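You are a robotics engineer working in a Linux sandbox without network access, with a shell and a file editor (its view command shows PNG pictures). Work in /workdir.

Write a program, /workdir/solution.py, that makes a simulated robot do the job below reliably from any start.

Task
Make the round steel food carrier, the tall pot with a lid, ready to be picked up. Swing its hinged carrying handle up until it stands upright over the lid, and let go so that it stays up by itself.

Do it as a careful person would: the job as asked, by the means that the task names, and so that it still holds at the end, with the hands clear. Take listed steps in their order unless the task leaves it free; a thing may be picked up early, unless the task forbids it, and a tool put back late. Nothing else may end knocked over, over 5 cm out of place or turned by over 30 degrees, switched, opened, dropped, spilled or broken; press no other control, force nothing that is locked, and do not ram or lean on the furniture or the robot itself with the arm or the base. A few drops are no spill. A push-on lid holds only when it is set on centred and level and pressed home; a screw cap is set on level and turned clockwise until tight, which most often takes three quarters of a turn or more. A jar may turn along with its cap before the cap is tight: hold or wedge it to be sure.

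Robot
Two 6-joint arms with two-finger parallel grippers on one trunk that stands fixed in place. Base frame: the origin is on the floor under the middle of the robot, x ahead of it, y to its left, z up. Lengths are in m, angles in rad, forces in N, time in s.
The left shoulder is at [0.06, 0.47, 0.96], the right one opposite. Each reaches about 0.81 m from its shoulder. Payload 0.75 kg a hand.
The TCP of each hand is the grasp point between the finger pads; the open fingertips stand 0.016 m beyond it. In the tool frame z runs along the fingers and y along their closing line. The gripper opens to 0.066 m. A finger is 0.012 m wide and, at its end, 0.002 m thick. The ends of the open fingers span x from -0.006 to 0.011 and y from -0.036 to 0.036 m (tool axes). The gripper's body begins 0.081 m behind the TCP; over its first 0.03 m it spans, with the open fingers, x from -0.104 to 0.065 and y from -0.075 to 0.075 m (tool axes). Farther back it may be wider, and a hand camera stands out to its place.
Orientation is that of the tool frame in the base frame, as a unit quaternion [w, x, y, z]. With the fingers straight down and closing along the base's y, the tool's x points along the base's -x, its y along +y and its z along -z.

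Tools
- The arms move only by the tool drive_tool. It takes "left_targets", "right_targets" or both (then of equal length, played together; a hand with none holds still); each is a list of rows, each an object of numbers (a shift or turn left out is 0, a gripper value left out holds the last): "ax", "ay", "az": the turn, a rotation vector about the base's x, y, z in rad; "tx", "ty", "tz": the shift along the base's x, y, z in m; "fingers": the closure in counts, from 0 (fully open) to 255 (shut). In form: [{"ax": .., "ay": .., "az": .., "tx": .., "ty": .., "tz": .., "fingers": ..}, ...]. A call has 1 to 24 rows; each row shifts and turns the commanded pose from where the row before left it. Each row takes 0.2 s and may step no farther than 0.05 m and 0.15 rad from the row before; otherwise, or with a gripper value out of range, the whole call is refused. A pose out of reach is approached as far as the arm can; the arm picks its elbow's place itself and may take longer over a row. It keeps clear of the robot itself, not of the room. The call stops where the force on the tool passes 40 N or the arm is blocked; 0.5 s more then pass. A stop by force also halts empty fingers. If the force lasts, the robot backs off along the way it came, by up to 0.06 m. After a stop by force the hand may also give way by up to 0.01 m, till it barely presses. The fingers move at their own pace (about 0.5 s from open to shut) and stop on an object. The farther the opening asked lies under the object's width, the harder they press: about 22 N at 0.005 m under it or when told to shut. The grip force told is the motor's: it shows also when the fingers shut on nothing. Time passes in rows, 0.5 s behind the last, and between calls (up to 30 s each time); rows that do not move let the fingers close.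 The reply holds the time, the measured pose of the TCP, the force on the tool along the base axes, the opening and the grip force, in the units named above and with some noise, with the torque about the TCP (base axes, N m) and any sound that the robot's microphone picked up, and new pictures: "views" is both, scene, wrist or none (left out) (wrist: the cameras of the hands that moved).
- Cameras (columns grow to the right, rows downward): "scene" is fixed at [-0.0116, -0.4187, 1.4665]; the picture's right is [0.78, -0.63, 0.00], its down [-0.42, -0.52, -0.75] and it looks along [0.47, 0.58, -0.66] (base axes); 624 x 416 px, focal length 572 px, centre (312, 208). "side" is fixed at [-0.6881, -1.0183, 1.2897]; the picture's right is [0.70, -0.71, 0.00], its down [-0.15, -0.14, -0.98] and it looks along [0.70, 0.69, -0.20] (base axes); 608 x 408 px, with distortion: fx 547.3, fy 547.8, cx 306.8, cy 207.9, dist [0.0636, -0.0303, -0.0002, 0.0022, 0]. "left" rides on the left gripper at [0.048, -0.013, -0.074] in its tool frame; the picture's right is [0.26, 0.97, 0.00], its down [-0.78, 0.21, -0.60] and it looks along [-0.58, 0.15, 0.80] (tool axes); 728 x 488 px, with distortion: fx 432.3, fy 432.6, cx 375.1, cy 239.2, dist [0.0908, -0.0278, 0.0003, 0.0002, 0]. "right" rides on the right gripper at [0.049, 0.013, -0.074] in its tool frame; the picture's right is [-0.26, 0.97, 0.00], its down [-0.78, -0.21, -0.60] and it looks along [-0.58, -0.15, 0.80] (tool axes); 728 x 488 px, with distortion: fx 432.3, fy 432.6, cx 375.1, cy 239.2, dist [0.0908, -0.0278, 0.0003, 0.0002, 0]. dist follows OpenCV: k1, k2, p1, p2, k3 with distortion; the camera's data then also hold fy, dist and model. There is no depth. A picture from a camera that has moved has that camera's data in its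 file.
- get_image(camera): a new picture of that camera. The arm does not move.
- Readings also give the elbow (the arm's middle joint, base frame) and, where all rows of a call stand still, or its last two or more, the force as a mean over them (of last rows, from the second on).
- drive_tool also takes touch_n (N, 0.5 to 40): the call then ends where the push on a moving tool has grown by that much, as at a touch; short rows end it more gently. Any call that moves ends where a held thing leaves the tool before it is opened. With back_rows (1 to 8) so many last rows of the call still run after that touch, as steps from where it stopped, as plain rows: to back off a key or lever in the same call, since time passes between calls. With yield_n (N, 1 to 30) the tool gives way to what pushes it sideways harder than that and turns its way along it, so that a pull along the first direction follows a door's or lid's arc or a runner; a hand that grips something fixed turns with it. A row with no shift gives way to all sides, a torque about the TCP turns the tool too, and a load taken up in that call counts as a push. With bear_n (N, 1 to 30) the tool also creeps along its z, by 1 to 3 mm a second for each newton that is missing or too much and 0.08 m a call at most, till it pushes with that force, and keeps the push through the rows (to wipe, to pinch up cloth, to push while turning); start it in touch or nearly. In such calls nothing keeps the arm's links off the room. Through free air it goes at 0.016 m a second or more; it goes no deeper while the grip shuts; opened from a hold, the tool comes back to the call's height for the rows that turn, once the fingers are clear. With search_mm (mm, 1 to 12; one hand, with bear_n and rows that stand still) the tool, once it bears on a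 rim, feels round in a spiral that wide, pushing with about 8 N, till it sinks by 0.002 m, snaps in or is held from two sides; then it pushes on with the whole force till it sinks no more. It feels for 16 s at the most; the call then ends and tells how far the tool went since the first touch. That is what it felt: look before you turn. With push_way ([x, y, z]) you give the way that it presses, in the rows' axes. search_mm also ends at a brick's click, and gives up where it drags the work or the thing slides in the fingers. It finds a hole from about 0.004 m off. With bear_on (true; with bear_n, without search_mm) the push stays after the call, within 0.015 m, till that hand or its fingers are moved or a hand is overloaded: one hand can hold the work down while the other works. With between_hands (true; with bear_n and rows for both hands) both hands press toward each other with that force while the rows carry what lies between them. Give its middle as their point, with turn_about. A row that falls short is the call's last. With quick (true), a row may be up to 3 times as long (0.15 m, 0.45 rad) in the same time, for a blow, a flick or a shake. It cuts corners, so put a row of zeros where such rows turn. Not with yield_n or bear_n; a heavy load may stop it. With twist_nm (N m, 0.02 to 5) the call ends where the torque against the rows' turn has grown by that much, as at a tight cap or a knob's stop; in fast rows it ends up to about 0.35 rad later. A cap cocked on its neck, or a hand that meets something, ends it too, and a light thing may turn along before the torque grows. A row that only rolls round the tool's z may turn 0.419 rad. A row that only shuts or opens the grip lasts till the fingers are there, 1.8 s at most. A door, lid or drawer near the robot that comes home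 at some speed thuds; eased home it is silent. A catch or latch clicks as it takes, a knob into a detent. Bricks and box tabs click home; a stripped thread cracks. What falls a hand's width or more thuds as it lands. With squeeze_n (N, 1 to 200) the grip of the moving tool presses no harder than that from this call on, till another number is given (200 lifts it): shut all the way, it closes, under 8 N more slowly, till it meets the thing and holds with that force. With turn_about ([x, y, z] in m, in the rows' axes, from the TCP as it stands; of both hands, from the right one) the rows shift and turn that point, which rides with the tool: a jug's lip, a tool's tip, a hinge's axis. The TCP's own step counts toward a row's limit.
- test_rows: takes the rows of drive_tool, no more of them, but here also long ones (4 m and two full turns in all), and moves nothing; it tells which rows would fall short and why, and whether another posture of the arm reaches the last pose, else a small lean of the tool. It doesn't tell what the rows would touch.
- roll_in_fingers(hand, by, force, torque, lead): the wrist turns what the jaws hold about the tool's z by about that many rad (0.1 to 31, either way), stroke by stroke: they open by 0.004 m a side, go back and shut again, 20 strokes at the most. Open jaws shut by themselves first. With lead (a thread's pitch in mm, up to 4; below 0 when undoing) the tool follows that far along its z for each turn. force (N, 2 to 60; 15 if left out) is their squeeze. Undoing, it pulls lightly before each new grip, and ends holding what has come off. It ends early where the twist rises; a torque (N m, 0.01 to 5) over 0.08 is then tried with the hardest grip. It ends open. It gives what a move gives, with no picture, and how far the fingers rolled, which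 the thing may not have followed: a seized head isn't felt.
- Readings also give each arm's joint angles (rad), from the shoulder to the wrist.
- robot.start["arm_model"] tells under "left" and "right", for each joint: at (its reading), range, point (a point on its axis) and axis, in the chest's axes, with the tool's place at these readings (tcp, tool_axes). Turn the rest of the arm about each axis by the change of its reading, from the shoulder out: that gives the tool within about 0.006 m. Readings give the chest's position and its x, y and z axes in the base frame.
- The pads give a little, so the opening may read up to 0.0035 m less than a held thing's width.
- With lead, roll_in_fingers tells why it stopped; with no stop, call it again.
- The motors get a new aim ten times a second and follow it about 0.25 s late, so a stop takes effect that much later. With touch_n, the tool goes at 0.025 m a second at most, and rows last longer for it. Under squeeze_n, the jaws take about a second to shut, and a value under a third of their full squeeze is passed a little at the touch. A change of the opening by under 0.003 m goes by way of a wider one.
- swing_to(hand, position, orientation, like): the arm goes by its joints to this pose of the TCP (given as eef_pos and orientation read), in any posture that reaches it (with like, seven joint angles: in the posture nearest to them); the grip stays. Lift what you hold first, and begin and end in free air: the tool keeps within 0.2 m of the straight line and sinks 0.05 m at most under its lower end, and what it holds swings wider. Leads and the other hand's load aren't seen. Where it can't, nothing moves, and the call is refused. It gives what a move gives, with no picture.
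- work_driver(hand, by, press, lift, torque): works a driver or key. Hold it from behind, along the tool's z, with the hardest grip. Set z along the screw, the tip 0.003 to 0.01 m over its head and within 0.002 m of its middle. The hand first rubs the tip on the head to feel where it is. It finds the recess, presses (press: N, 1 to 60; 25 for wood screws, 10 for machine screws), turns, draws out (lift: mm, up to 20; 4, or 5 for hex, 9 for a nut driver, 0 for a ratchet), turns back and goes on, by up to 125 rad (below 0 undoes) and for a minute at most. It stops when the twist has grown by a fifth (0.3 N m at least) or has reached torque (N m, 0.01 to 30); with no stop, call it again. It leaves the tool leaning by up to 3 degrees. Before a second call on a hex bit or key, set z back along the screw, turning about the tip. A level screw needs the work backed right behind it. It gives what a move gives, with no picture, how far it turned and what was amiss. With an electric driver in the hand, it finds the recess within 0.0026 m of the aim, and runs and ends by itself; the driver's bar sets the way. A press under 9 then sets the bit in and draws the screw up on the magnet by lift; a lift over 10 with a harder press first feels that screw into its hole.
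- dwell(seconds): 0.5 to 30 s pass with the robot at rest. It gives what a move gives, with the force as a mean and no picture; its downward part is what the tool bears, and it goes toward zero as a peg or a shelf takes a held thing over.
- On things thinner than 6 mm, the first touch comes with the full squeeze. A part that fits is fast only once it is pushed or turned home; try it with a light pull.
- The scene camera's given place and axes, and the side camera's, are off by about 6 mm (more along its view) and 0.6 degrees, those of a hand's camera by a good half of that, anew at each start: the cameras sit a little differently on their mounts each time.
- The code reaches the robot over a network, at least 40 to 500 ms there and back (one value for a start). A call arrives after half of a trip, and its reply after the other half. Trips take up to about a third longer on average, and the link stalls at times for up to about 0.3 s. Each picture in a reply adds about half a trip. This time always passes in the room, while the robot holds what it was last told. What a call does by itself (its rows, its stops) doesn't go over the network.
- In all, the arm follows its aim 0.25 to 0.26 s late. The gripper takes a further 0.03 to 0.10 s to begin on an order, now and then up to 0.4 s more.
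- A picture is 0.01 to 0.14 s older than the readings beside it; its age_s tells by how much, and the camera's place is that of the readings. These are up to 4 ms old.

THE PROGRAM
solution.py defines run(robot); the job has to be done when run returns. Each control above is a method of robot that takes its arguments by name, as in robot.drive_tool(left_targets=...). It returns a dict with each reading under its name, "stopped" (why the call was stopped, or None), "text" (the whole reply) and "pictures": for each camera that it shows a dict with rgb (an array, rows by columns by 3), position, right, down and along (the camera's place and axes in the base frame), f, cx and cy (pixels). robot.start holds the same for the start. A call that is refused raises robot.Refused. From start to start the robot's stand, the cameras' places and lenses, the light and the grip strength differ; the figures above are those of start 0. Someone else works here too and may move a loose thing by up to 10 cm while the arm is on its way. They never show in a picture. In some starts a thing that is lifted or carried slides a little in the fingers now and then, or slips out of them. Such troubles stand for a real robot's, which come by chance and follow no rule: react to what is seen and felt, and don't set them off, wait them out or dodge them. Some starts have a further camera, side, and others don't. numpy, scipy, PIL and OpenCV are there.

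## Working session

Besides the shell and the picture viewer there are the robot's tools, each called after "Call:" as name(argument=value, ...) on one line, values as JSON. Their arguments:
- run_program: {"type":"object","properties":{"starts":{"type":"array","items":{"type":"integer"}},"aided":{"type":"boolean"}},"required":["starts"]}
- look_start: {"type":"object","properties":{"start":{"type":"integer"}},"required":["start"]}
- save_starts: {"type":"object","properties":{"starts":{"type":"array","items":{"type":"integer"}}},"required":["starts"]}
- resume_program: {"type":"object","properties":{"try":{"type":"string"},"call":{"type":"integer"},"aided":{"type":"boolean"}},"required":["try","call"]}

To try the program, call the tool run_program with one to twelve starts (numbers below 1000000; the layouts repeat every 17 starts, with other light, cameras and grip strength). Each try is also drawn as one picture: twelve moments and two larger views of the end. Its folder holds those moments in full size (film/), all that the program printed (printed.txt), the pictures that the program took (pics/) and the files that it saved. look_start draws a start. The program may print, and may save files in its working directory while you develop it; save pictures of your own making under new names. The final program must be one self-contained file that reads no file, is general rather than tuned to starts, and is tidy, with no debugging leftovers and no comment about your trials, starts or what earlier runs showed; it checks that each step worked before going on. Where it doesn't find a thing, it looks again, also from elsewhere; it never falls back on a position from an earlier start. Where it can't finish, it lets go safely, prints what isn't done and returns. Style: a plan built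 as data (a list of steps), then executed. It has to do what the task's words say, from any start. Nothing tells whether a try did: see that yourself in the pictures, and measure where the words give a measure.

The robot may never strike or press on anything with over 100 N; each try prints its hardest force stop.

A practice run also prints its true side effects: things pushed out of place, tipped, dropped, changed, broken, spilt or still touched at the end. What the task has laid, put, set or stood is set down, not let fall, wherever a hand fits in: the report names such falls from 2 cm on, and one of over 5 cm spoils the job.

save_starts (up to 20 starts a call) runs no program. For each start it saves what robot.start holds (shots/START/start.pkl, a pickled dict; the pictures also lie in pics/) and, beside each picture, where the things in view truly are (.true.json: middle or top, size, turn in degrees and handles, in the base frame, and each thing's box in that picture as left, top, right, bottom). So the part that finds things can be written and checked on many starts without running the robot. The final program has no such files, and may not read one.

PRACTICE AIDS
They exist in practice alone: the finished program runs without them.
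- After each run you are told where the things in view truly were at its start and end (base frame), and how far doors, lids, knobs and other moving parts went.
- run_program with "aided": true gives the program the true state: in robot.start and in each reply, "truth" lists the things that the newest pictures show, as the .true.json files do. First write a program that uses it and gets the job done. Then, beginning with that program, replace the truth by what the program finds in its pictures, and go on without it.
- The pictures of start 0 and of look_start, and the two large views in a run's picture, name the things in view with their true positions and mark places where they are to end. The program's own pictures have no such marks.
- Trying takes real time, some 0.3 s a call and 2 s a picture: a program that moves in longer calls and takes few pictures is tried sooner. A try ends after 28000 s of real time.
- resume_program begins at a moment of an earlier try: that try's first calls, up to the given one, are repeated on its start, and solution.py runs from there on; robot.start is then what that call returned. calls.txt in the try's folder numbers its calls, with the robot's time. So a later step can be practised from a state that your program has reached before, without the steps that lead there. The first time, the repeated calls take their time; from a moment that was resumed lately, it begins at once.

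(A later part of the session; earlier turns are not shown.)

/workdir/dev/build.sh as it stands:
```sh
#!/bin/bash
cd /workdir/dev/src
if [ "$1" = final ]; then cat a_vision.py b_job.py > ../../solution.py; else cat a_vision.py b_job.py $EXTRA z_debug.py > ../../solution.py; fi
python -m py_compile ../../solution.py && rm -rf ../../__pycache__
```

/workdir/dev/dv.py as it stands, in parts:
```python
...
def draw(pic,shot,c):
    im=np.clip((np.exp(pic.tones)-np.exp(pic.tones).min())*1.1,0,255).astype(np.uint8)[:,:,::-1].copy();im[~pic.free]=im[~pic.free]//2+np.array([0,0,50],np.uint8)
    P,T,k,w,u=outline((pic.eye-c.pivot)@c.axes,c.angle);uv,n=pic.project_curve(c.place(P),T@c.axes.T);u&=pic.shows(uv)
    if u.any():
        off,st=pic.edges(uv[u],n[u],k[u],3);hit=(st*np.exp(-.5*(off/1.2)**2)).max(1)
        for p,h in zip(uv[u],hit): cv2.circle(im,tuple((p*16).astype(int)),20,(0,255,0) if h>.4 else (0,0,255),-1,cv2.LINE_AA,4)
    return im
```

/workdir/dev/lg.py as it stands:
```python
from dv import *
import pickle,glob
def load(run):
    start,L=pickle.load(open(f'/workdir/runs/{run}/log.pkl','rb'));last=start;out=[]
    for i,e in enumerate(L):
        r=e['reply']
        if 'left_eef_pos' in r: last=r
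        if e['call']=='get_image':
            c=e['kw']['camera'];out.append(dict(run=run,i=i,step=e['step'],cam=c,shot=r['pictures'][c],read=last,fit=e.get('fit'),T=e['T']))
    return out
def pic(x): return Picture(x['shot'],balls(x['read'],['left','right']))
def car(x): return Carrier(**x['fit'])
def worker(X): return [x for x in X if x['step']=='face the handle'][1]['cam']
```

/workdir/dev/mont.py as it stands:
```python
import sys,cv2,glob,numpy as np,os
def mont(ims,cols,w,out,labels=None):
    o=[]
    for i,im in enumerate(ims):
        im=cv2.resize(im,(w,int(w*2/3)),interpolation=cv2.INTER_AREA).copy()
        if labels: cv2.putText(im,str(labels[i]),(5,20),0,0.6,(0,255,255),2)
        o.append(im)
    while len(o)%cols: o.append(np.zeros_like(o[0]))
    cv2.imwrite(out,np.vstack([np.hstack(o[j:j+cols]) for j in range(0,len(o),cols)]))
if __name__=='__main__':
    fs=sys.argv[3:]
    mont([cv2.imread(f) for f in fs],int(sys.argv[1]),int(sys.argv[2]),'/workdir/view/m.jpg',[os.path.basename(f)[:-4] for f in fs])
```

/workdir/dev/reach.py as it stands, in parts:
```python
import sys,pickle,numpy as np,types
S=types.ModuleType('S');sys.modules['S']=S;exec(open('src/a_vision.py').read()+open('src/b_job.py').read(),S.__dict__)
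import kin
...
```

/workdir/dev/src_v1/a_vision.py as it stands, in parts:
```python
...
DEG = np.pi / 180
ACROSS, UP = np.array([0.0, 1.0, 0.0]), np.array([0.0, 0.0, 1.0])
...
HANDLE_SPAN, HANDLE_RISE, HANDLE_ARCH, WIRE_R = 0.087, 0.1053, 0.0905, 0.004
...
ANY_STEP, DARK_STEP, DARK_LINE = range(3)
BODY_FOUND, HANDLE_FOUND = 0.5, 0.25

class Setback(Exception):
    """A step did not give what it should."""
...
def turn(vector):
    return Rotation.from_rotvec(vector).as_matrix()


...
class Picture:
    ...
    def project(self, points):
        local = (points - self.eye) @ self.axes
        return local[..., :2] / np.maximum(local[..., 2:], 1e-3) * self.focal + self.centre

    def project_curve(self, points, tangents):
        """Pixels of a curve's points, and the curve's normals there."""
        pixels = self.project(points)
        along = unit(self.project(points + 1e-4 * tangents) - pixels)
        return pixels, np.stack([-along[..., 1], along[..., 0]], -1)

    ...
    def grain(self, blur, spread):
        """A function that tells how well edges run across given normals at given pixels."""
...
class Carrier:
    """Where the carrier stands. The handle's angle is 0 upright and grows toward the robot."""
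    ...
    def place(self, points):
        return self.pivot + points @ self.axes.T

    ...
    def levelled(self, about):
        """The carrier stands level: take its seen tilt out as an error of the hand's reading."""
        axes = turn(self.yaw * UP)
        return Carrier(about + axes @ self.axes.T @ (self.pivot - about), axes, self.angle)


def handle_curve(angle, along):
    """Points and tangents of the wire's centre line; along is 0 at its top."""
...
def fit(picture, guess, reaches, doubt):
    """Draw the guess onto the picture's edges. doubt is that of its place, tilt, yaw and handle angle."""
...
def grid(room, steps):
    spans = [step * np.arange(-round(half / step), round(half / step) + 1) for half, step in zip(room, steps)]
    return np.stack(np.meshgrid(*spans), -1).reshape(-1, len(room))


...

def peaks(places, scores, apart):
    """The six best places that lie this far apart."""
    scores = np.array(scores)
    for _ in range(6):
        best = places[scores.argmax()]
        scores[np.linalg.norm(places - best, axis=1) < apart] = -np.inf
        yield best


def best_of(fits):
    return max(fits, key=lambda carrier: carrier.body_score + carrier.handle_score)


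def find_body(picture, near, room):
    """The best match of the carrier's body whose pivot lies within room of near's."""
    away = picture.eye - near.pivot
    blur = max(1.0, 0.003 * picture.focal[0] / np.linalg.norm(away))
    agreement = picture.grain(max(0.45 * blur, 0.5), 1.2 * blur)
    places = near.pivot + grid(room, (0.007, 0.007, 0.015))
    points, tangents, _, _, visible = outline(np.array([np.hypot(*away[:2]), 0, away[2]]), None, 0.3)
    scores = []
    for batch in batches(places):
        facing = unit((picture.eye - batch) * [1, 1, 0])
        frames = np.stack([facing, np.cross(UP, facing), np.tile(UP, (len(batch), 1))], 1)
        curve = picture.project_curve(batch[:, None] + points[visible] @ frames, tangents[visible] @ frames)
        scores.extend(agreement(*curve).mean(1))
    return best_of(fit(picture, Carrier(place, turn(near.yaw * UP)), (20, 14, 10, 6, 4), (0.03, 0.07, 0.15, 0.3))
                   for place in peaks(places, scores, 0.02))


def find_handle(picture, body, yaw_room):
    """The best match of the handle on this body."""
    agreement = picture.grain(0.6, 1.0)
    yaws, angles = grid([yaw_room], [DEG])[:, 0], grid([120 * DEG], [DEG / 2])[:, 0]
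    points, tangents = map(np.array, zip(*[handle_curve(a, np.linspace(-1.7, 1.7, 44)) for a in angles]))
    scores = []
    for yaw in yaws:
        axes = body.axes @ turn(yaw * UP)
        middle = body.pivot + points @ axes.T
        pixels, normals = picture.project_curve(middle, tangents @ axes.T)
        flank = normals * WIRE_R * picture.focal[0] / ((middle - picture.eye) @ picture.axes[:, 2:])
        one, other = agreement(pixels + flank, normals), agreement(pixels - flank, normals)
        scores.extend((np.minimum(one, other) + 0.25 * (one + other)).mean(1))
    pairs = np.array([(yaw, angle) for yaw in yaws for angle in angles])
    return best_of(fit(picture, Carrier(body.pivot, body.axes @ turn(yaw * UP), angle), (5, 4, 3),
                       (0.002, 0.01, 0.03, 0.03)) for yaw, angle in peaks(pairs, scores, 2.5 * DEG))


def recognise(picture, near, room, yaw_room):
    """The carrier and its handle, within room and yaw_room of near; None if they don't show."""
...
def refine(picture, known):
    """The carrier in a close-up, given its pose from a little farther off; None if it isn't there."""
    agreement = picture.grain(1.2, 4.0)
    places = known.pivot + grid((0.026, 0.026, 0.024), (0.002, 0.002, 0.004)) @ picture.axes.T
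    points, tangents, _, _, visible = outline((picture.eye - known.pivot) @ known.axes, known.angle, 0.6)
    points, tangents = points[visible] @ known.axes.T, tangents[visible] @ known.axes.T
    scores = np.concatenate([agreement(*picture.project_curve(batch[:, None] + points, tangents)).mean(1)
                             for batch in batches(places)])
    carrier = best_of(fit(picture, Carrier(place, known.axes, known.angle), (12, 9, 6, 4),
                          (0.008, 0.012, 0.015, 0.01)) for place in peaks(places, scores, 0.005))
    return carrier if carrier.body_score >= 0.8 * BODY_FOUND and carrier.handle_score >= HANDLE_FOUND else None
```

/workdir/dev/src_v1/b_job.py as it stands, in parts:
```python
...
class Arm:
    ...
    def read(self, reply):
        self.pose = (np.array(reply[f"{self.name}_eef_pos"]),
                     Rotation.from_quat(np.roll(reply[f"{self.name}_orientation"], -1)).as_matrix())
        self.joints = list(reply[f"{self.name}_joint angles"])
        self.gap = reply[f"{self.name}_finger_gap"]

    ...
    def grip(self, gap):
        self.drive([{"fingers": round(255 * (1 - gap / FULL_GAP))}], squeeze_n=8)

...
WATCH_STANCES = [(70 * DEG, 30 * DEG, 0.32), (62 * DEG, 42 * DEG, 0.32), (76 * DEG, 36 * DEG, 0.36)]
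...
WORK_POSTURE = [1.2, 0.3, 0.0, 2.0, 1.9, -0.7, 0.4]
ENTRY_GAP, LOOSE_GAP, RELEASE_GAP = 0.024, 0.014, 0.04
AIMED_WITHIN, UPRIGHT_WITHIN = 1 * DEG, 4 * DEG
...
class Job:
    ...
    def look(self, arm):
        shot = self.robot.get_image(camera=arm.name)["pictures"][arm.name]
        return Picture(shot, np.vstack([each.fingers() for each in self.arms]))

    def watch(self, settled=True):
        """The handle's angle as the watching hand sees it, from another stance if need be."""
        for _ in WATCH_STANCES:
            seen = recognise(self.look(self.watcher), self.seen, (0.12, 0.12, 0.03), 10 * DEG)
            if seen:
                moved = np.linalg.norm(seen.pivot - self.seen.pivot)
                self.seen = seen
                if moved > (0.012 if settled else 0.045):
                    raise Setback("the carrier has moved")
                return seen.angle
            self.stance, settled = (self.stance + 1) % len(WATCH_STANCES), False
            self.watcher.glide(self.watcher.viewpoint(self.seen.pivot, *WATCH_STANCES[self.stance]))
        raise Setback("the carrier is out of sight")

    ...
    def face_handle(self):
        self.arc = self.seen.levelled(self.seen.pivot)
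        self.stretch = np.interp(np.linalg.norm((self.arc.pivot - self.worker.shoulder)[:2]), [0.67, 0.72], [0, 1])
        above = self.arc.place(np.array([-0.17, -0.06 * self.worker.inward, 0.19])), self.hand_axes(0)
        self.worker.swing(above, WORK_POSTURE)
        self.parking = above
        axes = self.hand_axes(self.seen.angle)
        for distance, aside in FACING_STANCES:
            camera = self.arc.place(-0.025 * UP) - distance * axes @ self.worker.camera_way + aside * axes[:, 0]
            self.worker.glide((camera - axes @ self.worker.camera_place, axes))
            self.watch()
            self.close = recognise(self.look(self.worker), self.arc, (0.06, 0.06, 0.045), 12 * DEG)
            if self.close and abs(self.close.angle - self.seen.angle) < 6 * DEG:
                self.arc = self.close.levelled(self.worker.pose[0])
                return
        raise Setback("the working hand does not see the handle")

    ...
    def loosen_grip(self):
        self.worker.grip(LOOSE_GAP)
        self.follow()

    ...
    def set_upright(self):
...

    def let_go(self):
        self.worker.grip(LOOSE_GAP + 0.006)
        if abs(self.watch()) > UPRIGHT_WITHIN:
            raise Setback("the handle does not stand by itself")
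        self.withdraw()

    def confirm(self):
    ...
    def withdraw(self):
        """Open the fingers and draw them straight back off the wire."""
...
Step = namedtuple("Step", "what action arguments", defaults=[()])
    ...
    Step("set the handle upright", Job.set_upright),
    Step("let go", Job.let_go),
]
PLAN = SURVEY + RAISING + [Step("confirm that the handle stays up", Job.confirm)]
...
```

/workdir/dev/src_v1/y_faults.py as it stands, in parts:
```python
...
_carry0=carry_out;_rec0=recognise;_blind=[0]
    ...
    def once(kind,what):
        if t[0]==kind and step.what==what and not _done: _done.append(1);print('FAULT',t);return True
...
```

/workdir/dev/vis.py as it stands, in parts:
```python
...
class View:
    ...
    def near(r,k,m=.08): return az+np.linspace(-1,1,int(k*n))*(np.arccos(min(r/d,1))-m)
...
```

```bash
cd /workdir/dev; cat dv.py | head -30; cat > t9.py <<'E'
# candidates of every watcher picture, with the yaw window centred on the run's settled yaw
from lg import *
import multiprocessing as mp,os
def cands(P,body,yaw_room):
    agreement = P.grain(0.6, 1.0)
    yaws, angles = grid([yaw_room], [DEG])[:, 0], grid([120 * DEG], [DEG / 2])[:, 0]
    points, tangents = map(np.array, zip(*[handle_curve(a, np.linspace(-1.7, 1.7, 44)) for a in angles]))
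    scores = []
    for yaw in yaws:
        axes = body.axes @ turn(yaw * UP);middle = body.pivot + points @ axes.T
        pixels, normals = P.project_curve(middle, tangents @ axes.T)
        flank = normals * WIRE_R * P.focal[0] / ((middle - P.eye) @ P.axes[:, 2:])
        one, other = agreement(pixels + flank, normals), agreement(pixels - flank, normals)
        scores.extend((np.minimum(one, other) + 0.25 * (one + other)).mean(1))
    pairs = np.array([(yaw, angle) for yaw in yaws for angle in angles]);scores=np.array(scores);out=[]
    for yaw,angle in peaks(pairs,scores,2.5*DEG):
        c=fit(P, Carrier(body.pivot, body.axes @ turn(yaw * UP), angle), (5, 4, 3),(0.002, 0.01, 0.03, 0.03))
        g=scores[np.argmin(np.abs(pairs-[yaw,angle]).sum(1))]
        out.append((c.angle/DEG,c.yaw/DEG,c.body_score,c.handle_score,g))
    return np.array(out)
def one(run):
    X=load(run);w=worker(X);k=[i for i,x in enumerate(X) if x['step']=='post the watching hand'][0]
    X=[x for x in X[k:] if x['cam']!=w];out=[];prev=None
    yaw_end=car(X[-1]).yaw;yaw0=car(X[0]).yaw
    for x in X:
        f=car(x) if x['fit'] else prev;prev=f
        true=x['T']['now'] if x['T'] else f.angle/DEG+0.4
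        y=yaw0 if true>100 else yaw_end
        P=pic(x);b=find_body(P,Carrier(f.pivot,turn(y*UP)),(0.02,0.02,0.015))
        out.append(dict(run=run,i=x['i'],step=x['step'],true=true,yaw=y/DEG,c=cands(P,b,10*DEG),body=vars(b)))
    return out
if __name__=='__main__':
    runs=[r for r in sorted(os.listdir('../runs')) if r[:3] in('006','007','009','012') and r!='007_start10']
    with mp.Pool(2) as p: R=sum(p.map(one,runs),[])
    pickle.dump(R,open('C.pkl','wb'));print(len(R))
E
OMP_NUM_THREADS=1 OPENBLAS_NUM_THREADS=1 timeout 570 python t9.py
```

```text
import sys;sys.path.insert(0,'/workdir/dev/src')
from a_vision import *
from mont import mont
np.set_printoptions(precision=1,suppress=True,linewidth=190)
def q2R(q): return Rotation.from_quat([q[1],q[2],q[3],q[0]]).as_matrix()
def balls(read,hands):
    out=[]
    for h in hands:
        p,R,g=np.array(read[h+'_eef_pos']),q2R(read[h+'_orientation']),read[h+'_finger_gap']
        for back in np.linspace(0,.07,8):
            for s in (1,-1): out.append(np.r_[p+R@[0,s*(g/2+.25*back),.012-back],.013+.3*back])
    return np.array(out)
def draw(pic,shot,c):
    im=np.clip((np.exp(pic.tones)-np.exp(pic.tones).min())*1.1,0,255).astype(np.uint8)[:,:,::-1].copy();im[~pic.free]=im[~pic.free]//2+np.array([0,0,50],np.uint8)
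    P,T,k,w,u=outline((pic.eye-c.pivot)@c.axes,c.angle);uv,n=pic.project_curve(c.place(P),T@c.axes.T);u&=pic.shows(uv)
    if u.any():
        off,st=pic.edges(uv[u],n[u],k[u],3);hit=(st*np.exp(-.5*(off/1.2)**2)).max(1)
        for p,h in zip(uv[u],hit): cv2.circle(im,tuple((p*16).astype(int)),20,(0,255,0) if h>.4 else (0,0,255),-1,cv2.LINE_AA,4)
    return im
384
```

```bash
cd /workdir/dev; cat > t10.py <<'E'
import pickle,numpy as np
R=pickle.load(open('C.pkl','rb'))
def ev(name,f):
    m=[];who=[]
    for r in R:
        c=r['c'];s=f(c,r);ok=abs(c[:,0]-r['true']+0.4)<1.8
        m.append((s[ok].max() if ok.any() else -1)-(s[~ok].max() if (~ok).any() else 0));who.append(r)
    m=np.array(m);t=np.array([r['true'] for r in R])
    print(name,'| <20:',np.round(np.sort(m[t<20])[:5],2),'20-75:',np.round(np.sort(m[(t>20)&(t<75)])[:5],2),'75-100:',np.round(np.sort(m[(t>75)&(t<100)])[:4],2),'>100',np.round(np.sort(m[t>100])[:3],2),'med %.2f'%np.median(m))
    return m
ev('b+h',lambda c,r:c[:,2]+c[:,3])
ev('h',lambda c,r:c[:,3])
ev('g',lambda c,r:c[:,4])
ev('b+h+g',lambda c,r:c[:,2]+c[:,3]+c[:,4])
for l in (0.005,0.01,0.02): ev('b+h+g-yaw%g'%l,lambda c,r:c[:,2]+c[:,3]+c[:,4]-l*abs(c[:,1]-r['yaw']))
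for l in (0.005,0.01,0.02): ev('b+h-yaw%g'%l,lambda c,r:c[:,2]+c[:,3]-l*abs(c[:,1]-r['yaw']))
t=np.array([r['true'] for r in R])
T=[];F=[]
for r in R:
    c=r['c'];ok=abs(c[:,0]-r['true']+0.4)<1.8
    if ok.any(): T.append(c[ok][np.argmax(c[ok][:,3])][3:])
    far=abs(c[:,0]-r['true'])>10
    if far.any(): F.append(c[far][np.argmax(c[far][:,3])][3:])
T=np.array(T);F=np.array(F)
print('true h',np.percentile(T[:,0],[0,1,5,50]).round(2),'g',np.percentile(T[:,1],[0,1,5,50]).round(2))
print('far h',np.percentile(F[:,0],[50,95,99,100]).round(2),'g',np.percentile(F[:,1],[50,95,99,100]).round(2),len(F))
print([(round(r['true']),round(r['c'][np.argmax(r['c'][:,2]+r['c'][:,3]),1]-r['yaw'])) for r in R if 70<r['true']<100])
print([(round(r['true']),round(r['c'][np.argmax(r['c'][:,2]+r['c'][:,3]),1]-r['yaw'])) for r in R if 45<r['true']<70])
E
python t10.py
```

```text
b+h | <20: [-0.06  0.    0.02  0.03  0.03] 20-75: [0.12 0.14 0.15 0.16 0.17] 75-100: [-0.01  0.    0.01  0.02] >100 [0.11 0.11 0.11] med 0.28
h | <20: [-0.05  0.02  0.02  0.03  0.03] 20-75: [0.13 0.13 0.15 0.16 0.16] 75-100: [-0.01  0.    0.    0.02] >100 [0.11 0.11 0.11] med 0.27
g | <20: [-0.09  0.01  0.03  0.04  0.05] 20-75: [-0.    0.01  0.02  0.02  0.04] 75-100: [-0.02  0.    0.    0.01] >100 [0.04 0.04 0.08] med 0.26
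b+h+g | <20: [-0.08  0.08  0.12  0.13  0.14] 20-75: [0.17 0.19 0.2  0.23 0.25] 75-100: [-0.01  0.02  0.05  0.06] >100 [0.15 0.18 0.2 ] med 0.51
b+h+g-yaw0.005 | <20: [-0.09  0.09  0.14  0.14  0.15] 20-75: [0.18 0.2  0.23 0.23 0.27] 75-100: [0.02 0.03 0.04 0.05] >100 [0.16 0.19 0.21] med 0.53
b+h+g-yaw0.01 | <20: [-0.1   0.1   0.14  0.15  0.16] 20-75: [0.18 0.2  0.23 0.25 0.28] 75-100: [0.02 0.04 0.08 0.09] >100 [0.17 0.2  0.21] med 0.54
b+h+g-yaw0.02 | <20: [-0.11  0.12  0.15  0.17  0.17] 20-75: [0.18 0.21 0.24 0.29 0.3 ] 75-100: [-0.    0.13  0.13  0.14] >100 [0.18 0.22 0.23] med 0.56
b+h-yaw0.005 | <20: [-0.07  0.01  0.03  0.04  0.04] 20-75: [0.12 0.16 0.16 0.18 0.18] 75-100: [0.01 0.01 0.02 0.02] >100 [0.12 0.12 0.12] med 0.29
b+h-yaw0.01 | <20: [-0.07  0.02  0.04  0.04  0.05] 20-75: [0.12 0.16 0.18 0.18 0.19] 75-100: [0.01 0.01 0.05 0.05] >100 [0.13 0.13 0.13] med 0.30
b+h-yaw0.02 | <20: [-0.09  0.04  0.05  0.05  0.07] 20-75: [0.12 0.16 0.19 0.19 0.21] 75-100: [-0.01  0.03  0.11  0.13] >100 [0.14 0.14 0.15] med 0.32
true h [0.24 0.29 0.31 0.54] g [0.17 0.2  0.27 0.5 ]
far h [0.06 0.16 0.18 0.18] g [0.23 0.4  0.47 0.5 ] 29
[(90, -6), (84, -8), (84, 0), (87, -3), (88, -11), (86, -1), (86, 5), (89, -6), (83, -1), (86, 3), (86, -8), (86, 6), (87, 4), (91, 9), (83, -2), (88, -9), (90, 7), (88, -3), (91, -10), (87, 4), (86, -3), (87, -3), (89, -10), (87, 1), (86, 2), (86, 6), (87, -9)]
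[(59, 1), (60, -1), (60, 1), (61, 2), (58, 1), (60, -1), (58, -1), (60, 1), (59, -1), (61, -1), (60, 1), (61, -1), (59, -1), (57, -1), (58, -1), (60, 1), (59, -1), (62, 2), (60, 1), (59, -1), (60, -1), (60, 1), (61, 1), (57, -1), (60, 1), (59, 1), (58, -1), (61, 1)]
```

```bash
cd /workdir/dev; cat > t11.py <<'E'
from lg import *
R=pickle.load(open('C.pkl','rb'));np.set_printoptions(precision=2)
ims=[]
for r in R:
    c=r['c'];s=c[:,2]+c[:,3]+c[:,4];ok=abs(c[:,0]-r['true']+0.4)<1.8
    if r['true']<20 and (~ok).any() and (not ok.any() or s[ok].max()-s[~ok].max()<0.1):
        print(r['run'],r['i'],r['step'],r['true'],round(r['yaw'],1));print(c)
        x=[x for x in load(r['run']) if x['i']==r['i']][0];P=pic(x);b=Carrier(**r['body']);print('live',car(x).angle/DEG)
        for k in (np.argmax(np.where(ok,s,-9)),np.argmax(np.where(~ok,s,-9))):
            cc=fit(P,Carrier(b.pivot,b.axes@turn((c[k,1]*DEG-b.yaw)*UP),c[k,0]*DEG),(3,),(0.002,0.01,0.003,0.003))
            m=P.project(cc.place(0.04*UP));ims.append(cv2.resize(cv2.getRectSubPix(draw(P,None,cc),(220,280),(float(m[0]),float(m[1]))),None,fx=2,fy=2))
cv2.imwrite('/workdir/view/m.jpg',np.hstack(ims))
E
python t11.py
```

```text
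009_start114 46 let go 0.9208594269142545 2.7
[[ 0.53  2.79  0.75  0.31  0.27]
 [ 0.38  2.92  0.75  0.31  0.24]
 [ 3.24  0.54  0.75  0.28  0.23]
 [ 3.57  0.36  0.75  0.28  0.2 ]
 [82.48  3.8   0.68  0.07  0.18]
 [-3.35  2.45  0.74  0.15  0.17]]
live 0.5208594269142545
009_start30007 42 set the handle upright 2.407247502911972 -1.3
[[ 3.98 -1.16  0.66  0.34  0.42]
 [ 1.99  0.26  0.65  0.35  0.33]
 [ 6.16 -2.77  0.64  0.32  0.23]
 [ 3.99 -1.08  0.66  0.4   0.23]
 [-0.34  2.52  0.63  0.17  0.2 ]
 [ 7.76  2.02  0.65  0.12  0.18]]
live 2.007247502911972
```

View /workdir/view/m.jpg

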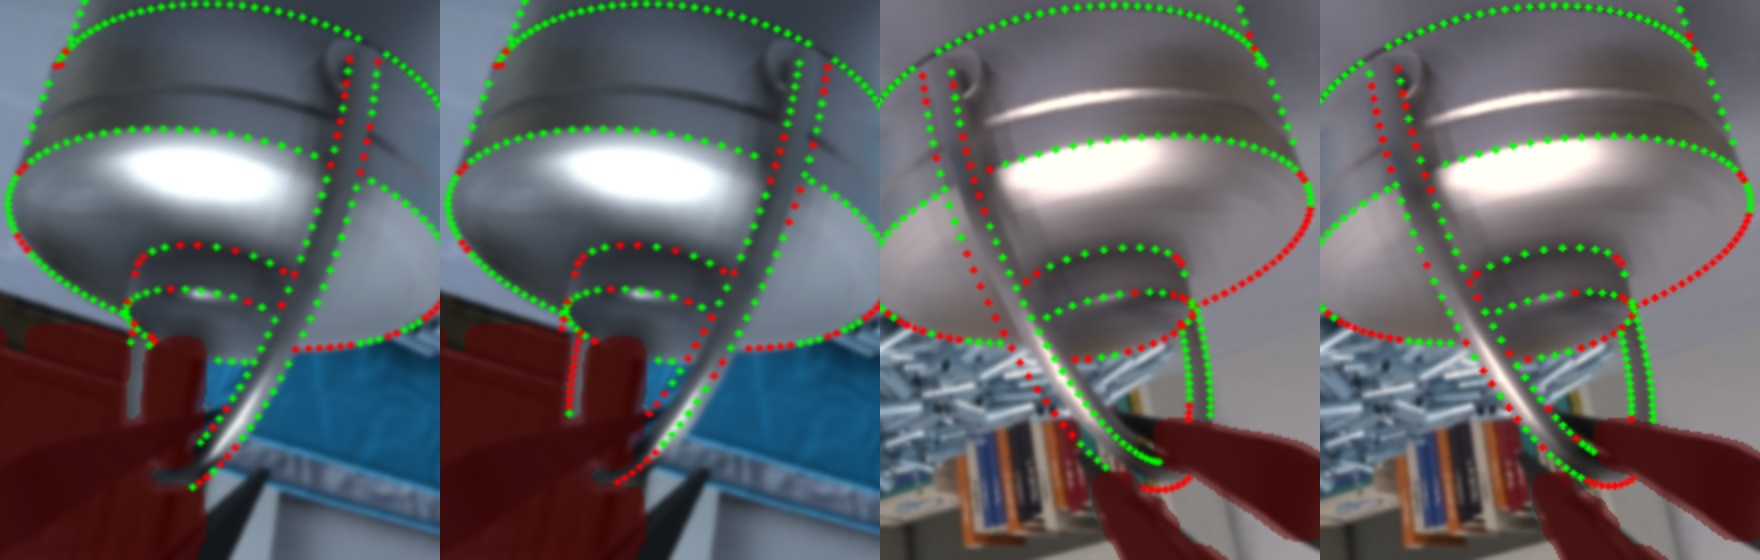

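```bash
cd /workdir/dev; python - <<'E'
p='src/a_vision.py';s=open(p).read()
a=s.index('def peaks(');b=s.index('def find_body(')
s=s[:a]+'''def best_match(places, scores, apart, fit_from):
    """Fit from the six best places that lie this far apart, and keep what matches best in all."""
    scores, matches = np.array(scores), []
    for _ in range(6):
        best = places[scores.argmax()]
        carrier = fit_from(best)
        matches.append((scores.max() + carrier.body_score + carrier.handle_score, carrier))
        scores[np.linalg.norm(places - best, axis=1) < apart] = -np.inf
    return max(matches, key=lambda match: match[0])[1]


'''+s[b:]
def rep(o,n):
    global s
    assert s.count(o)==1,o
    s=s.replace(o,n)
rep('''    return best_of(fit(picture, Carrier(place, turn(near.yaw * UP)), (20, 14, 10, 6, 4), (0.03, 0.07, 0.15, 0.3))
                   for place in peaks(places, scores, 0.02))
''','''    return best_match(places, scores, 0.02, lambda place: fit(
        picture, Carrier(place, turn(near.yaw * UP)), (20, 14, 10, 6, 4), (0.03, 0.07, 0.15, 0.3)))
''')
rep('''    """The best match of the handle on this body."""''','''    """The best match of the handle on this body. A level handle hardly tells the yaw, so turning costs a little."""''')
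rep('''(one + other)).mean(1))
''','''(one + other)).mean(1) - 0.2 * abs(yaw) / yaw_room)
''')
rep('''    return best_of(fit(picture, Carrier(body.pivot, body.axes @ turn(yaw * UP), angle), (5, 4, 3),
                       (0.002, 0.01, 0.03, 0.03)) for yaw, angle in peaks(pairs, scores, 2.5 * DEG))
''','''    return best_match(pairs, scores, 2.5 * DEG, lambda pair: fit(
        picture, Carrier(body.pivot, body.axes @ turn(pair[0] * UP), pair[1]), (5, 4, 3), (0.002, 0.01, 0.03, 0.03)))
''')
rep('''    carrier = best_of(fit(picture, Carrier(place, known.axes, known.angle), (12, 9, 6, 4),
                          (0.008, 0.012, 0.015, 0.01)) for place in peaks(places, scores, 0.005))
''','''    carrier = best_match(places, scores, 0.005, lambda place: fit(
        picture, Carrier(place, known.axes, known.angle), (12, 9, 6, 4), (0.008, 0.012, 0.015, 0.01)))
''')
rep('BODY_FOUND, HANDLE_FOUND = 0.5, 0.25','BODY_FOUND, HANDLE_FOUND = 0.48, 0.22')
open(p,'w').write(s)
E
cat > t12.py <<'E'
# replay all logged looks with the current vision
from lg import *
import multiprocessing as mp,os
def one(run):
    X=load(run);w=worker(X);seen=None;close=None;out=[];yaw_end=car(X[-1]).yaw
    for x in X:
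        P=pic(x);st=x['step']
        if st=='find the carrier': c=recognise(P,Carrier(np.array([.5,0,.85])),(.2,.2,.075),50*DEG);kind='find';seen=c or seen
        elif x['cam']!=w: c=recognise(P,seen,(.12,.12,.03),10*DEG);kind='watch';seen=c or seen
        elif st=='face the handle': c=recognise(P,seen.levelled(seen.pivot),(.06,.06,.045),12*DEG);kind='face';close=c or close
        else: c=refine(P,close);kind='ref';close=c or close
        o=car(x) if x['fit'] else None
        out.append(dict(run=run,i=x['i'],kind=kind,true=x['T']['now'] if x['T'] else None,new=c and vars(c),old=o and vars(o),yaw_end=yaw_end))
    return out
if __name__=='__main__':
    runs=[r for r in sorted(os.listdir('../runs')) if r[:3] in('006','007','009','012') and r!='007_start10']
    with mp.Pool(2) as p: R=sum(p.map(one,runs),[])
    pickle.dump(R,open('E.pkl','wb'));print(len(R))
E
cat > t13.py <<'E'
from lg import *
R=pickle.load(open('E.pkl','rb'));Y=[];E=[]
for r in R:
    n=r['new'] and Carrier(**r['new']);o=r['old'] and Carrier(**r['old'])
    if not n or not o: print(r['run'],r['i'],r['kind'],'new',n and round(n.angle/DEG,1),'old',o and round(o.angle/DEG,1),r['true']);continue
    d=np.linalg.norm(n.pivot-o.pivot)*1000;da=(n.angle-o.angle)/DEG;dy=(n.yaw-o.yaw)/DEG
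    lvl=75<n.angle/DEG<100
    if r['kind']=='watch' and lvl: Y.append((round((n.yaw-r['yaw_end'])/DEG),round((o.yaw-r['yaw_end'])/DEG)))
    if r['kind']=='watch' and r['true'] is not None: E.append((r['true'],n.angle/DEG-r['true'],o.angle/DEG-r['true']))
    if d>2 or (not lvl and (abs(da)>.8 or abs(dy)>1.5)): print(r['run'],r['i'],r['kind'],'d %.1f ang %.1f/%.1f yaw %.1f/%.1f b %.2f/%.2f h %.2f/%.2f'%(d,n.angle/DEG,o.angle/DEG,n.yaw/DEG,o.yaw/DEG,n.body_score,o.body_score,n.handle_score,o.handle_score),r['true'])
print('level yaw new/old',Y);E=np.array(E)
for lo,hi in((-9,20),(20,75),(75,100),(100,130)):
    k=(E[:,0]>lo)&(E[:,0]<=hi);print(lo,hi,k.sum(),'new',E[k,1].min().round(1),E[k,1].max().round(1),'old',E[k,2].min().round(1),E[k,2].max().round(1))
E
OMP_NUM_THREADS=1 OPENBLAS_NUM_THREADS=1 timeout 570 python t12.py; python t13.py
```

```text
492
007_start11 11 ref d 0.3 ang 113.7/112.9 yaw -1.4/-2.4 b 0.63/0.65 h 0.38/0.42 114.0
007_start3 8 face d 0.4 ang 113.5/112.3 yaw -0.8/-0.6 b 0.62/0.62 h 0.40/0.43 114.0
007_start3 11 ref d 0.2 ang 113.5/112.5 yaw -0.4/0.1 b 0.73/0.74 h 0.38/0.41 114.0
007_start5 8 face d 0.2 ang 112.9/112.6 yaw -0.2/-2.2 b 0.69/0.69 h 0.45/0.46 114.0
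007_start8 2 find d 0.6 ang 113.9/113.0 yaw -0.2/-1.8 b 0.67/0.67 h 0.56/0.58 114.0
007_start9 8 face d 0.2 ang 113.8/112.9 yaw 0.1/0.9 b 0.64/0.64 h 0.48/0.48 114.0
009_start117 2 find d 0.7 ang 113.7/112.7 yaw -4.3/-6.3 b 0.70/0.70 h 0.52/0.55 None
009_start30007 8 face d 0.4 ang 113.2/112.4 yaw -1.0/0.2 b 0.58/0.57 h 0.54/0.54 None
009_start30007 11 ref d 0.2 ang 113.6/112.6 yaw -0.7/-0.1 b 0.60/0.61 h 0.37/0.33 None
009_start30007 14 ref d 0.4 ang 113.8/112.9 yaw -0.9/-0.8 b 0.73/0.73 h 0.37/0.38 None
009_start30007 42 watch d 0.3 ang 4.0/2.0 yaw -1.2/0.3 b 0.66/0.65 h 0.29/0.36 None
009_start55555 8 face d 0.9 ang 112.5/112.6 yaw -1.6/1.0 b 0.63/0.61 h 0.43/0.46 None
009_start55555 11 ref d 0.4 ang 112.7/112.7 yaw -1.1/0.8 b 0.73/0.74 h 0.54/0.56 None
009_start777777 8 face d 0.2 ang 113.3/114.1 yaw 3.0/2.4 b 0.62/0.62 h 0.48/0.49 None
009_start812345 8 face d 0.4 ang 114.1/112.6 yaw -3.9/-4.2 b 0.65/0.66 h 0.50/0.52 None
012_start141421 31 watch new 59.6 old None 60.0
012_start31415 2 find d 0.6 ang 114.1/112.6 yaw -6.2/-8.6 b 0.67/0.67 h 0.57/0.57 114.0
012_start31415 8 face d 1.1 ang 112.5/113.5 yaw -1.8/1.1 b 0.61/0.60 h 0.46/0.49 114.0
012_start31415 11 ref d 0.3 ang 112.7/113.0 yaw -1.1/0.9 b 0.76/0.77 h 0.55/0.60 114.0
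012_start73111 44 watch d 0.1 ang 0.2/1.4 yaw -1.7/-2.4 b 0.66/0.66 h 0.30/0.34 0.5
012_start73111 54 watch new -1.0 old None -0.7
level yaw new/old [(-2, -7), (-1, -4), (0, 1), (1, -4), (-5, -11), (-2, 3), (2, 11), (-1, -2), (-1, -2), (-1, 1), (1, -8), (0, 2), (-1, 4), (3, 9), (-2, -2), (-3, -11), (2, 7), (-2, -4), (-3, -10), (0, 2), (0, 1), (-2, -3), (2, -4), (1, 3), (2, -15), (1, 11), (0, -10)]
-9 20 94 new -0.7 0.0 old -0.7 0.9
20 75 30 new -0.6 -0.2 old -1.0 0.0
75 100 15 new -0.9 0.6 old -0.8 1.5
100 130 75 new -0.2 0.4 old -0.4 0.5
```

```bash
cd /workdir/dev; python - <<'E'
p='src/b_job.py';s=open(p).read()
def rep(o,n):
    global s
    assert s.count(o)==1,o
    s=s.replace(o,n)
rep('''        for _ in WATCH_STANCES:
            seen = recognise(self.look(self.watcher), self.seen, (0.12, 0.12, 0.03), 10 * DEG)
''','''        for yaw_room in (10 * DEG, 20 * DEG, 30 * DEG):
            seen = recognise(self.look(self.watcher), self.seen, (0.12, 0.12, 0.03), yaw_room)
''')
rep("(0.06, 0.06, 0.045), 12 * DEG)","(0.06, 0.06, 0.045), 20 * DEG)")
rep('''    def let_go(self):
        self.worker.grip(LOOSE_GAP + 0.006)
        if abs(self.watch()) > UPRIGHT_WITHIN:
            raise Setback("the handle does not stand by itself")
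        self.withdraw()
''','''    def slacken_grip(self):
        """See that the handle stands between slack fingers, and set it upright again if it does not."""
        for within in (UPRIGHT_WITHIN / 2, UPRIGHT_WITHIN / 2, UPRIGHT_WITHIN):
            self.worker.grip(SLACK_GAP)
            if abs(self.watch()) <= within:
                return
            self.loosen_grip()
            self.set_upright()
        raise Setback("the handle does not stand by itself")
''')
rep('''    Step("let go", Job.let_go),
''','''    Step("slacken the grip", Job.slacken_grip),
    Step("let go", Job.withdraw),
''')
rep("ENTRY_GAP, LOOSE_GAP, RELEASE_GAP = 0.024, 0.014, 0.04","ENTRY_GAP, LOOSE_GAP, SLACK_GAP, RELEASE_GAP = 0.024, 0.014, 0.02, 0.04")
open(p,'w').write(s)
E
cat src/y_faults.py
```

```text
# ======== fault injection, development only
import pickle as _pk0
_T={2:('drag',(.055,0)),1:('drag',(0,.09)),0:('drag',(-.05,-.03)),3:('lose',),4:('abort',),5:('late',),6:('over',),8:('miss',),9:('blind',),11:('drag',(-.04,.07)),10:(None,)}
_which=[None];_done=[]
_carry0=carry_out;_rec0=recognise;_blind=[0]
def recognise(*a):
    if _blind[0]: _blind[0]-=1;return None
    return _rec0(*a)
def carry_out(step,job):
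    if _which[0] is None:
        _which[0]=[t for k,t in _T.items() if _KEYS[k]==list(job.robot.start['left_eef_pos'])][0]
    t=_which[0];w=job.worker
    def once(kind,what):
        if t[0]==kind and step.what==what and not _done: _done.append(1);print('FAULT',t);return True
    if once('drag','loosen the grip'):
        p,R=w.pose;d=np.r_[t[1],0]
        for f in np.linspace(0,1,6)[1:]: w.steer((p+f*d,R))
        job.arc.pivot=job.arc.pivot+d
    if once('lose','swing the handle to 35 degrees'):
        p,R=w.pose;w.steer((p-.035*R[:,2],R));job.robot.dwell(seconds=1)
    if once('abort','swing the handle to 15 degrees'): return False
    if once('late','confirm that the handle stays up'): return False
    if once('over','set the handle upright'):
        job.lead(-7*DEG,LOOSE_GAP);job.follow()
    if once('miss','pinch the handle'):
        job.arc.pivot=job.arc.pivot-.018*w.pose[1][:,2]
    if once('blind','swing the handle to 15 degrees'): _blind[0]=1
    return _carry0(step,job)
_KEYS= {0: [0.3432, 0.088, 1.0391], 1: [0.3076, 0.1769, 1.1001], 2: [0.3185, 0.1547, 1.0392], 3: [0.3461, 0.0778, 1.0389], 4: [0.2941, 0.1988, 1.1452], 5: [0.3118, 0.1691, 1.0604], 6: [0.2693, 0.1088, 1.0837], 7: [0.3072, 0.1769, 1.0698], 8: [0.3345, 0.1158, 1.039], 9: [0.2774, 0.0862, 1.1046], 10: [0.3211, 0.1494, 1.0401], 11: [0.3671, 0.2014, 1.0394], 12: [0.3115, 0.169, 1.089], 13: [0.3345, 0.1159, 1.0386], 14: [0.3363, 0.112, 1.0398], 15: [0.3325, 0.1222, 1.0393], 16: [0.2644, 0.1194, 1.084]}
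```

```bash
cd /workdir/dev; python - <<'E'
p='src/y_faults.py';s=open(p).read()
s=s.replace("10:(None,)}","10:(None,),12:('misread',-4.4),14:('misread',4.4)}")
s=s.replace("    return _rec0(*a)\n","    c=_rec0(*a)\n    if c: c.angle+=_bias[0]*DEG\n    return c\n").replace("_blind=[0]","_blind=[0];_bias=[0]")
s=s.replace("    return _carry0(step,job)","    _bias[0]=t[1] if once('misread','set the handle upright') else 0\n    return _carry0(step,job)")
open(p,'w').write(s)
E
EXTRA=y_faults.py ./build.sh
```

```text
(no output)
```

Call:
run_program(starts=[12,14,3,5,6,11], aided=true)

```text
start 12: the program ran to its end; ended at 137 s after 70 calls; force stops 0; side effects: none; picture: runs/013_start12/film.png
truly, at the start (base frame, m): food carrier handle middle [0.471, 0.0, 0.843], turned to 114.0 degrees (shut 114.0, open 0.0); food carrier lid middle [0.53, 0.0, 0.907], turned -90.0 degrees; steel food carrier middle [0.53, 0.0, 0.818], turned -90.0 degrees
truly, at the end (base frame, m): food carrier handle middle [0.532, 0.0, 0.934], turned to 0.6 degrees (shut 114.0, open 0.0); food carrier lid middle [0.533, 0.0, 0.907], turned -90.0 degrees; steel food carrier middle [0.533, 0.0, 0.818], turned -91.0 degrees; steel sleeve middle [0.691, 0.281, 0.768], turned 128.0 degrees; steel sleeve middle [0.702, 0.293, 0.771], turned 48.0 degrees; cone bolt middle [0.718, 0.183, 0.756], turned 47.0 degrees; steel sleeve middle [0.714, 0.258, 0.757], turned -96.0 degrees; buried steel sleeve middle [0.704, 0.29, 0.757], turned 64.0 degrees; washer middle [0.672, 0.027, 0.751], turned -62.0 degrees; steel sleeve middle [0.722, 0.294, 0.771], turned 42.0 degrees; buried steel sleeve middle [0.71, 0.302, 0.757], turned 64.0 degrees; cone bolt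 middle [0.722, 0.271, 0.761], turned -95.0 degrees; hex nut middle [0.69, 0.038, 0.754], turned -53.0 degrees; washer middle [0.703, 0.061, 0.751], turned -42.0 degrees; steel sleeve middle [0.736, 0.225, 0.757], turned 127.0 degrees; steel sleeve middle [0.724, 0.31, 0.772], turned -126.0 degrees
truly, parts that move: food carrier handle turns from 114 (shut) to 0 (open) degrees: 114 at the start, 0.6 to 114 on the way, 0.6 at the end
FAULT ('misread', -4.4)
The handle stands by itself, 0.5 degrees from upright.

start 14: the program ran to its end; ended at 113 s after 60 calls; force stops 0; side effects: none; picture: runs/013_start14/film.png
truly, at the start (base frame, m): food carrier handle middle [0.471, 0.0, 0.843], turned to 114.0 degrees (shut 114.0, open 0.0); food carrier lid middle [0.53, 0.0, 0.907], turned -90.0 degrees; steel food carrier middle [0.53, 0.0, 0.818], turned -90.0 degrees
truly, at the end (base frame, m): food carrier handle middle [0.527, -0.002, 0.934], turned to 0.1 degrees (shut 114.0, open 0.0); food carrier lid middle [0.527, -0.002, 0.907], turned -88.0 degrees; steel food carrier middle [0.527, -0.002, 0.818], turned -88.0 degrees; washer middle [0.678, -0.1, 0.755], turned -54.0 degrees; washer middle [0.676, -0.098, 0.753], turned -67.0 degrees; washer middle [0.677, -0.097, 0.751], turned -84.0 degrees; washer middle [0.696, -0.113, 0.751], turned -45.0 degrees; hex nut middle [0.686, -0.078, 0.756], turned -35.0 degrees; washer middle [0.708, -0.155, 0.751], turned -44.0 degrees; washer middle [0.707, -0.132, 0.753], turned -87.0 degrees; washer middle [0.712, -0.155, 0.753], turned -46.0 degrees; washer middle [0.687, -0.077, 0.751], turned -37.0 degrees; washer middle [0.676, -0.058, 0.751], turned -47.0 degrees;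 washer middle [0.679, -0.054, 0.755], turned -87.0 degrees; washer middle [0.678, -0.052, 0.753], turned -49.0 degrees; washer middle [0.712, -0.129, 0.751], turned -63.0 degrees
truly, parts that move: food carrier handle turns from 114 (shut) to 0 (open) degrees: 114 at the start, -10.1 to 114 on the way, 0.1 at the end
FAULT ('misread', 4.4)
The handle stands by itself, 0.0 degrees from upright.

start 3: the program ran to its end; ended at 201 s after 107 calls; force stops 0; side effects: none; picture: runs/013_start3/film.png
truly, at the start (base frame, m): food carrier handle middle [0.421, -0.05, 0.843], turned to 114.0 degrees (shut 114.0, open 0.0); food carrier lid middle [0.48, -0.05, 0.907], turned -90.0 degrees; steel food carrier middle [0.48, -0.05, 0.818], turned -90.0 degrees; washer middle [0.628, -0.15, 0.755], turned -54.0 degrees; washer middle [0.626, -0.148, 0.753], turned -67.0 degrees; washer middle [0.627, -0.147, 0.751], turned -84.0 degrees; hex nut middle [0.636, -0.128, 0.756], turned -35.0 degrees; washer middle [0.626, -0.108, 0.751], turned -47.0 degrees; washer middle [0.646, -0.163, 0.751], turned -45.0 degrees; washer middle [0.629, -0.104, 0.755], turned -87.0 degrees; washer middle [0.628, -0.102, 0.753], turned -49.0 degrees; washer middle [0.637, -0.127, 0.751], turned -37.0 degrees; washer middle [0.657, -0.182, 0.753], turned -87.0 degrees; washer middle [0.658, -0.205, 0.751], turned -44.0 degrees; washer middle [0.662, -0.205, 0.753], turned -46.0 degrees; washer middle [0.668, -0.226, 0.755], turned -68.0 degrees
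truly, at the end (base frame, m): food carrier handle middle [0.476, -0.045, 0.934], turned to 0.6 degrees (shut 114.0, open 0.0); food carrier lid middle [0.477, -0.045, 0.907], turned -93.0 degrees; steel food carrier middle [0.477, -0.045, 0.818], turned -93.0 degrees; steel sleeve middle [0.641, 0.231, 0.768], turned 128.0 degrees; steel sleeve middle [0.652, 0.243, 0.771], turned 48.0 degrees; steel sleeve middle [0.664, 0.208, 0.757], turned -96.0 degrees; washer middle [0.622, -0.023, 0.751], turned -62.0 degrees; cone bolt middle [0.672, 0.221, 0.761], turned -95.0 degrees; hex nut middle [0.64, -0.012, 0.754], turned -53.0 degrees; steel sleeve middle [0.674, 0.26, 0.772], turned -126.0 degrees; washer middle [0.653, 0.011, 0.751], turned -42.0 degrees; steel sleeve middle [0.649, 0.309, 0.764], turned 114.0 degrees; buried steel sleeve middle [0.672, 0.277, 0.763], turned 101.0 degrees; buried steel sleeve middle [0.663, 0.29, 0.757], turned 86.0 degrees; cone bolt middle [0.704, 0.094, 0.763], turned 24.0 degrees; hex nut middle [0.666, -0.017, 0.762], turned -59.0 degrees
truly, parts that move: food carrier handle turns from 114 (shut) to 0 (open) degrees: 114 at the start, 0.6 to 114 on the way, 0.6 at the end
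Could not face the handle: it found no way there; nothing moved.
FAULT ('lose',)
Could not swing the handle to 35 degrees: the handle has not followed the fingers.
The handle stands by itself, 0.3 degrees from upright.

start 5: the program ran to its end; ended at 123 s after 61 calls; force stops 0; side effects: none; picture: runs/013_start5/film.png
truly, at the start (base frame, m): food carrier handle middle [0.471, 0.0, 0.843], turned to 114.0 degrees (shut 114.0, open 0.0); food carrier lid middle [0.53, 0.0, 0.907], turned -90.0 degrees; steel food carrier middle [0.53, 0.0, 0.818], turned -90.0 degrees
truly, at the end (base frame, m): food carrier handle middle [0.53, 0.002, 0.934], turned to 0.3 degrees (shut 114.0, open 0.0); food carrier lid middle [0.531, 0.002, 0.907], turned -90.0 degrees; steel food carrier middle [0.531, 0.002, 0.818], turned -90.0 degrees; steel sleeve middle [0.691, 0.281, 0.768], turned 128.0 degrees; steel sleeve middle [0.702, 0.293, 0.771], turned 48.0 degrees; steel sleeve middle [0.714, 0.258, 0.757], turned -96.0 degrees; steel sleeve middle [0.722, 0.294, 0.771], turned 42.0 degrees; washer middle [0.672, 0.027, 0.751], turned -62.0 degrees; cone bolt middle [0.722, 0.271, 0.761], turned -95.0 degrees; hex nut middle [0.69, 0.038, 0.754], turned -53.0 degrees; steel sleeve middle [0.736, 0.225, 0.757], turned 127.0 degrees; washer middle [0.703, 0.061, 0.751], turned -42.0 degrees; steel sleeve middle [0.724, 0.31, 0.772], turned -126.0 degrees; steel sleeve middle [0.699, 0.359, 0.764], turned 114.0 degrees; buried steel sleeve middle [0.713, 0.34, 0.757], turned 86.0 degrees; cone bolt middle [0.743, 0.308, 0.771], turned 74.0 degrees
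truly, parts that move: food carrier handle turns from 114 (shut) to 0 (open) degrees: 114 at the start, 0.3 to 114 on the way, 0.3 at the end
FAULT ('late',)
The handle stands by itself, 0.1 degrees from upright.

start 6: the program ran to its end; ended at 132 s after 58 calls; force stops 0; side effects: none; picture: runs/013_start6/film.png
truly, at the start (base frame, m): food carrier handle middle [0.421, -0.05, 0.843], turned to 114.0 degrees (shut 114.0, open 0.0); food carrier lid middle [0.48, -0.05, 0.907], turned -90.0 degrees; steel food carrier middle [0.48, -0.05, 0.818], turned -90.0 degrees; washer middle [0.628, -0.15, 0.755], turned -54.0 degrees; washer middle [0.626, -0.148, 0.753], turned -67.0 degrees; washer middle [0.627, -0.147, 0.751], turned -84.0 degrees; hex nut middle [0.636, -0.127, 0.756], turned -35.0 degrees; washer middle [0.626, -0.108, 0.751], turned -47.0 degrees; washer middle [0.63, -0.104, 0.755], turned -87.0 degrees; washer middle [0.628, -0.102, 0.753], turned -49.0 degrees; washer middle [0.646, -0.163, 0.751], turned -45.0 degrees; washer middle [0.637, -0.127, 0.751], turned -37.0 degrees; washer middle [0.657, -0.182, 0.753], turned -87.0 degrees; washer middle [0.658, -0.205, 0.751], turned -44.0 degrees; washer middle [0.662, -0.204, 0.753], turned -46.0 degrees; washer middle [0.627, -0.07, 0.755], turned -67.0 degrees
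truly, at the end (base frame, m): food carrier handle middle [0.484, -0.048, 0.934], turned to -0.5 degrees (shut 114.0, open 0.0); food carrier lid middle [0.483, -0.048, 0.907], turned -89.0 degrees; steel food carrier middle [0.483, -0.048, 0.818], turned -89.0 degrees; steel sleeve middle [0.641, 0.231, 0.768], turned 128.0 degrees; steel sleeve middle [0.652, 0.243, 0.771], turned 48.0 degrees; steel sleeve middle [0.664, 0.208, 0.757], turned -96.0 degrees; washer middle [0.622, -0.023, 0.751], turned -62.0 degrees; hex nut middle [0.64, -0.012, 0.754], turned -53.0 degrees; cone bolt middle [0.672, 0.222, 0.761], turned -95.0 degrees; washer middle [0.653, 0.011, 0.751], turned -42.0 degrees; steel sleeve middle [0.674, 0.261, 0.772], turned -126.0 degrees; steel sleeve middle [0.649, 0.309, 0.764], turned 114.0 degrees; buried steel sleeve middle [0.672, 0.277, 0.763], turned 101.0 degrees; hex nut middle [0.666, -0.017, 0.762], turned -59.0 degrees; cone bolt middle [0.704, 0.094, 0.763], turned 24.0 degrees; buried steel sleeve middle [0.663, 0.29, 0.757], turned 86.0 degrees
truly, parts that move: food carrier handle turns from 114 (shut) to 0 (open) degrees: 114 at the start, -13 to 114 on the way, -0.5 at the end
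FAULT ('over',)
The handle stands by itself, 0.6 degrees from upright.

start 11: the program ran to its end; ended at 203 s after 104 calls; force stops 0; side effects: food carrier was pushed out of place; picture: runs/013_start11/film.png
truly, at the start (base frame, m): food carrier handle middle [0.471, 0.0, 0.843], turned to 114.0 degrees (shut 114.0, open 0.0); food carrier lid middle [0.53, 0.0, 0.907], turned -90.0 degrees; steel food carrier middle [0.53, 0.0, 0.818], turned -90.0 degrees; steel sleeve middle [0.691, 0.281, 0.768], turned 128.0 degrees; steel sleeve middle [0.702, 0.293, 0.771], turned 48.0 degrees; buried steel sleeve middle [0.704, 0.29, 0.757], turned 64.0 degrees
truly, at the end (base frame, m): food carrier handle middle [0.478, 0.03, 0.934], turned to 0.3 degrees (shut 114.0, open 0.0); food carrier lid middle [0.478, 0.03, 0.907], turned -111.0 degrees; steel food carrier middle [0.478, 0.03, 0.818], turned -111.0 degrees; washer middle [0.678, -0.1, 0.755], turned -54.0 degrees; washer middle [0.676, -0.098, 0.753], turned -67.0 degrees; washer middle [0.677, -0.097, 0.751], turned -84.0 degrees; hex nut middle [0.686, -0.078, 0.756], turned -35.0 degrees; washer middle [0.676, -0.058, 0.751], turned -47.0 degrees; washer middle [0.679, -0.054, 0.755], turned -87.0 degrees; washer middle [0.678, -0.052, 0.753], turned -49.0 degrees; washer middle [0.687, -0.077, 0.751], turned -37.0 degrees; washer middle [0.677, -0.02, 0.755], turned -67.0 degrees; washer middle [0.676, -0.018, 0.753], turned -34.0 degrees; washer middle [0.678, -0.021, 0.751], turned -64.0 degrees; washer middle [0.688, -0.04, 0.751], turned -52.0 degrees; washer middle [0.698, -0.059, 0.751], turned -44.0 degrees
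truly, parts that move: food carrier handle turns from 114 (shut) to 0 (open) degrees: 114 at the start, 0.3 to 114 on the way, 0.3 at the end
FAULT ('drag', (-0.04, 0.07))
Could not loosen the grip: the carrier is out of sight.
The handle stands by itself, 0.1 degrees from upright.
```

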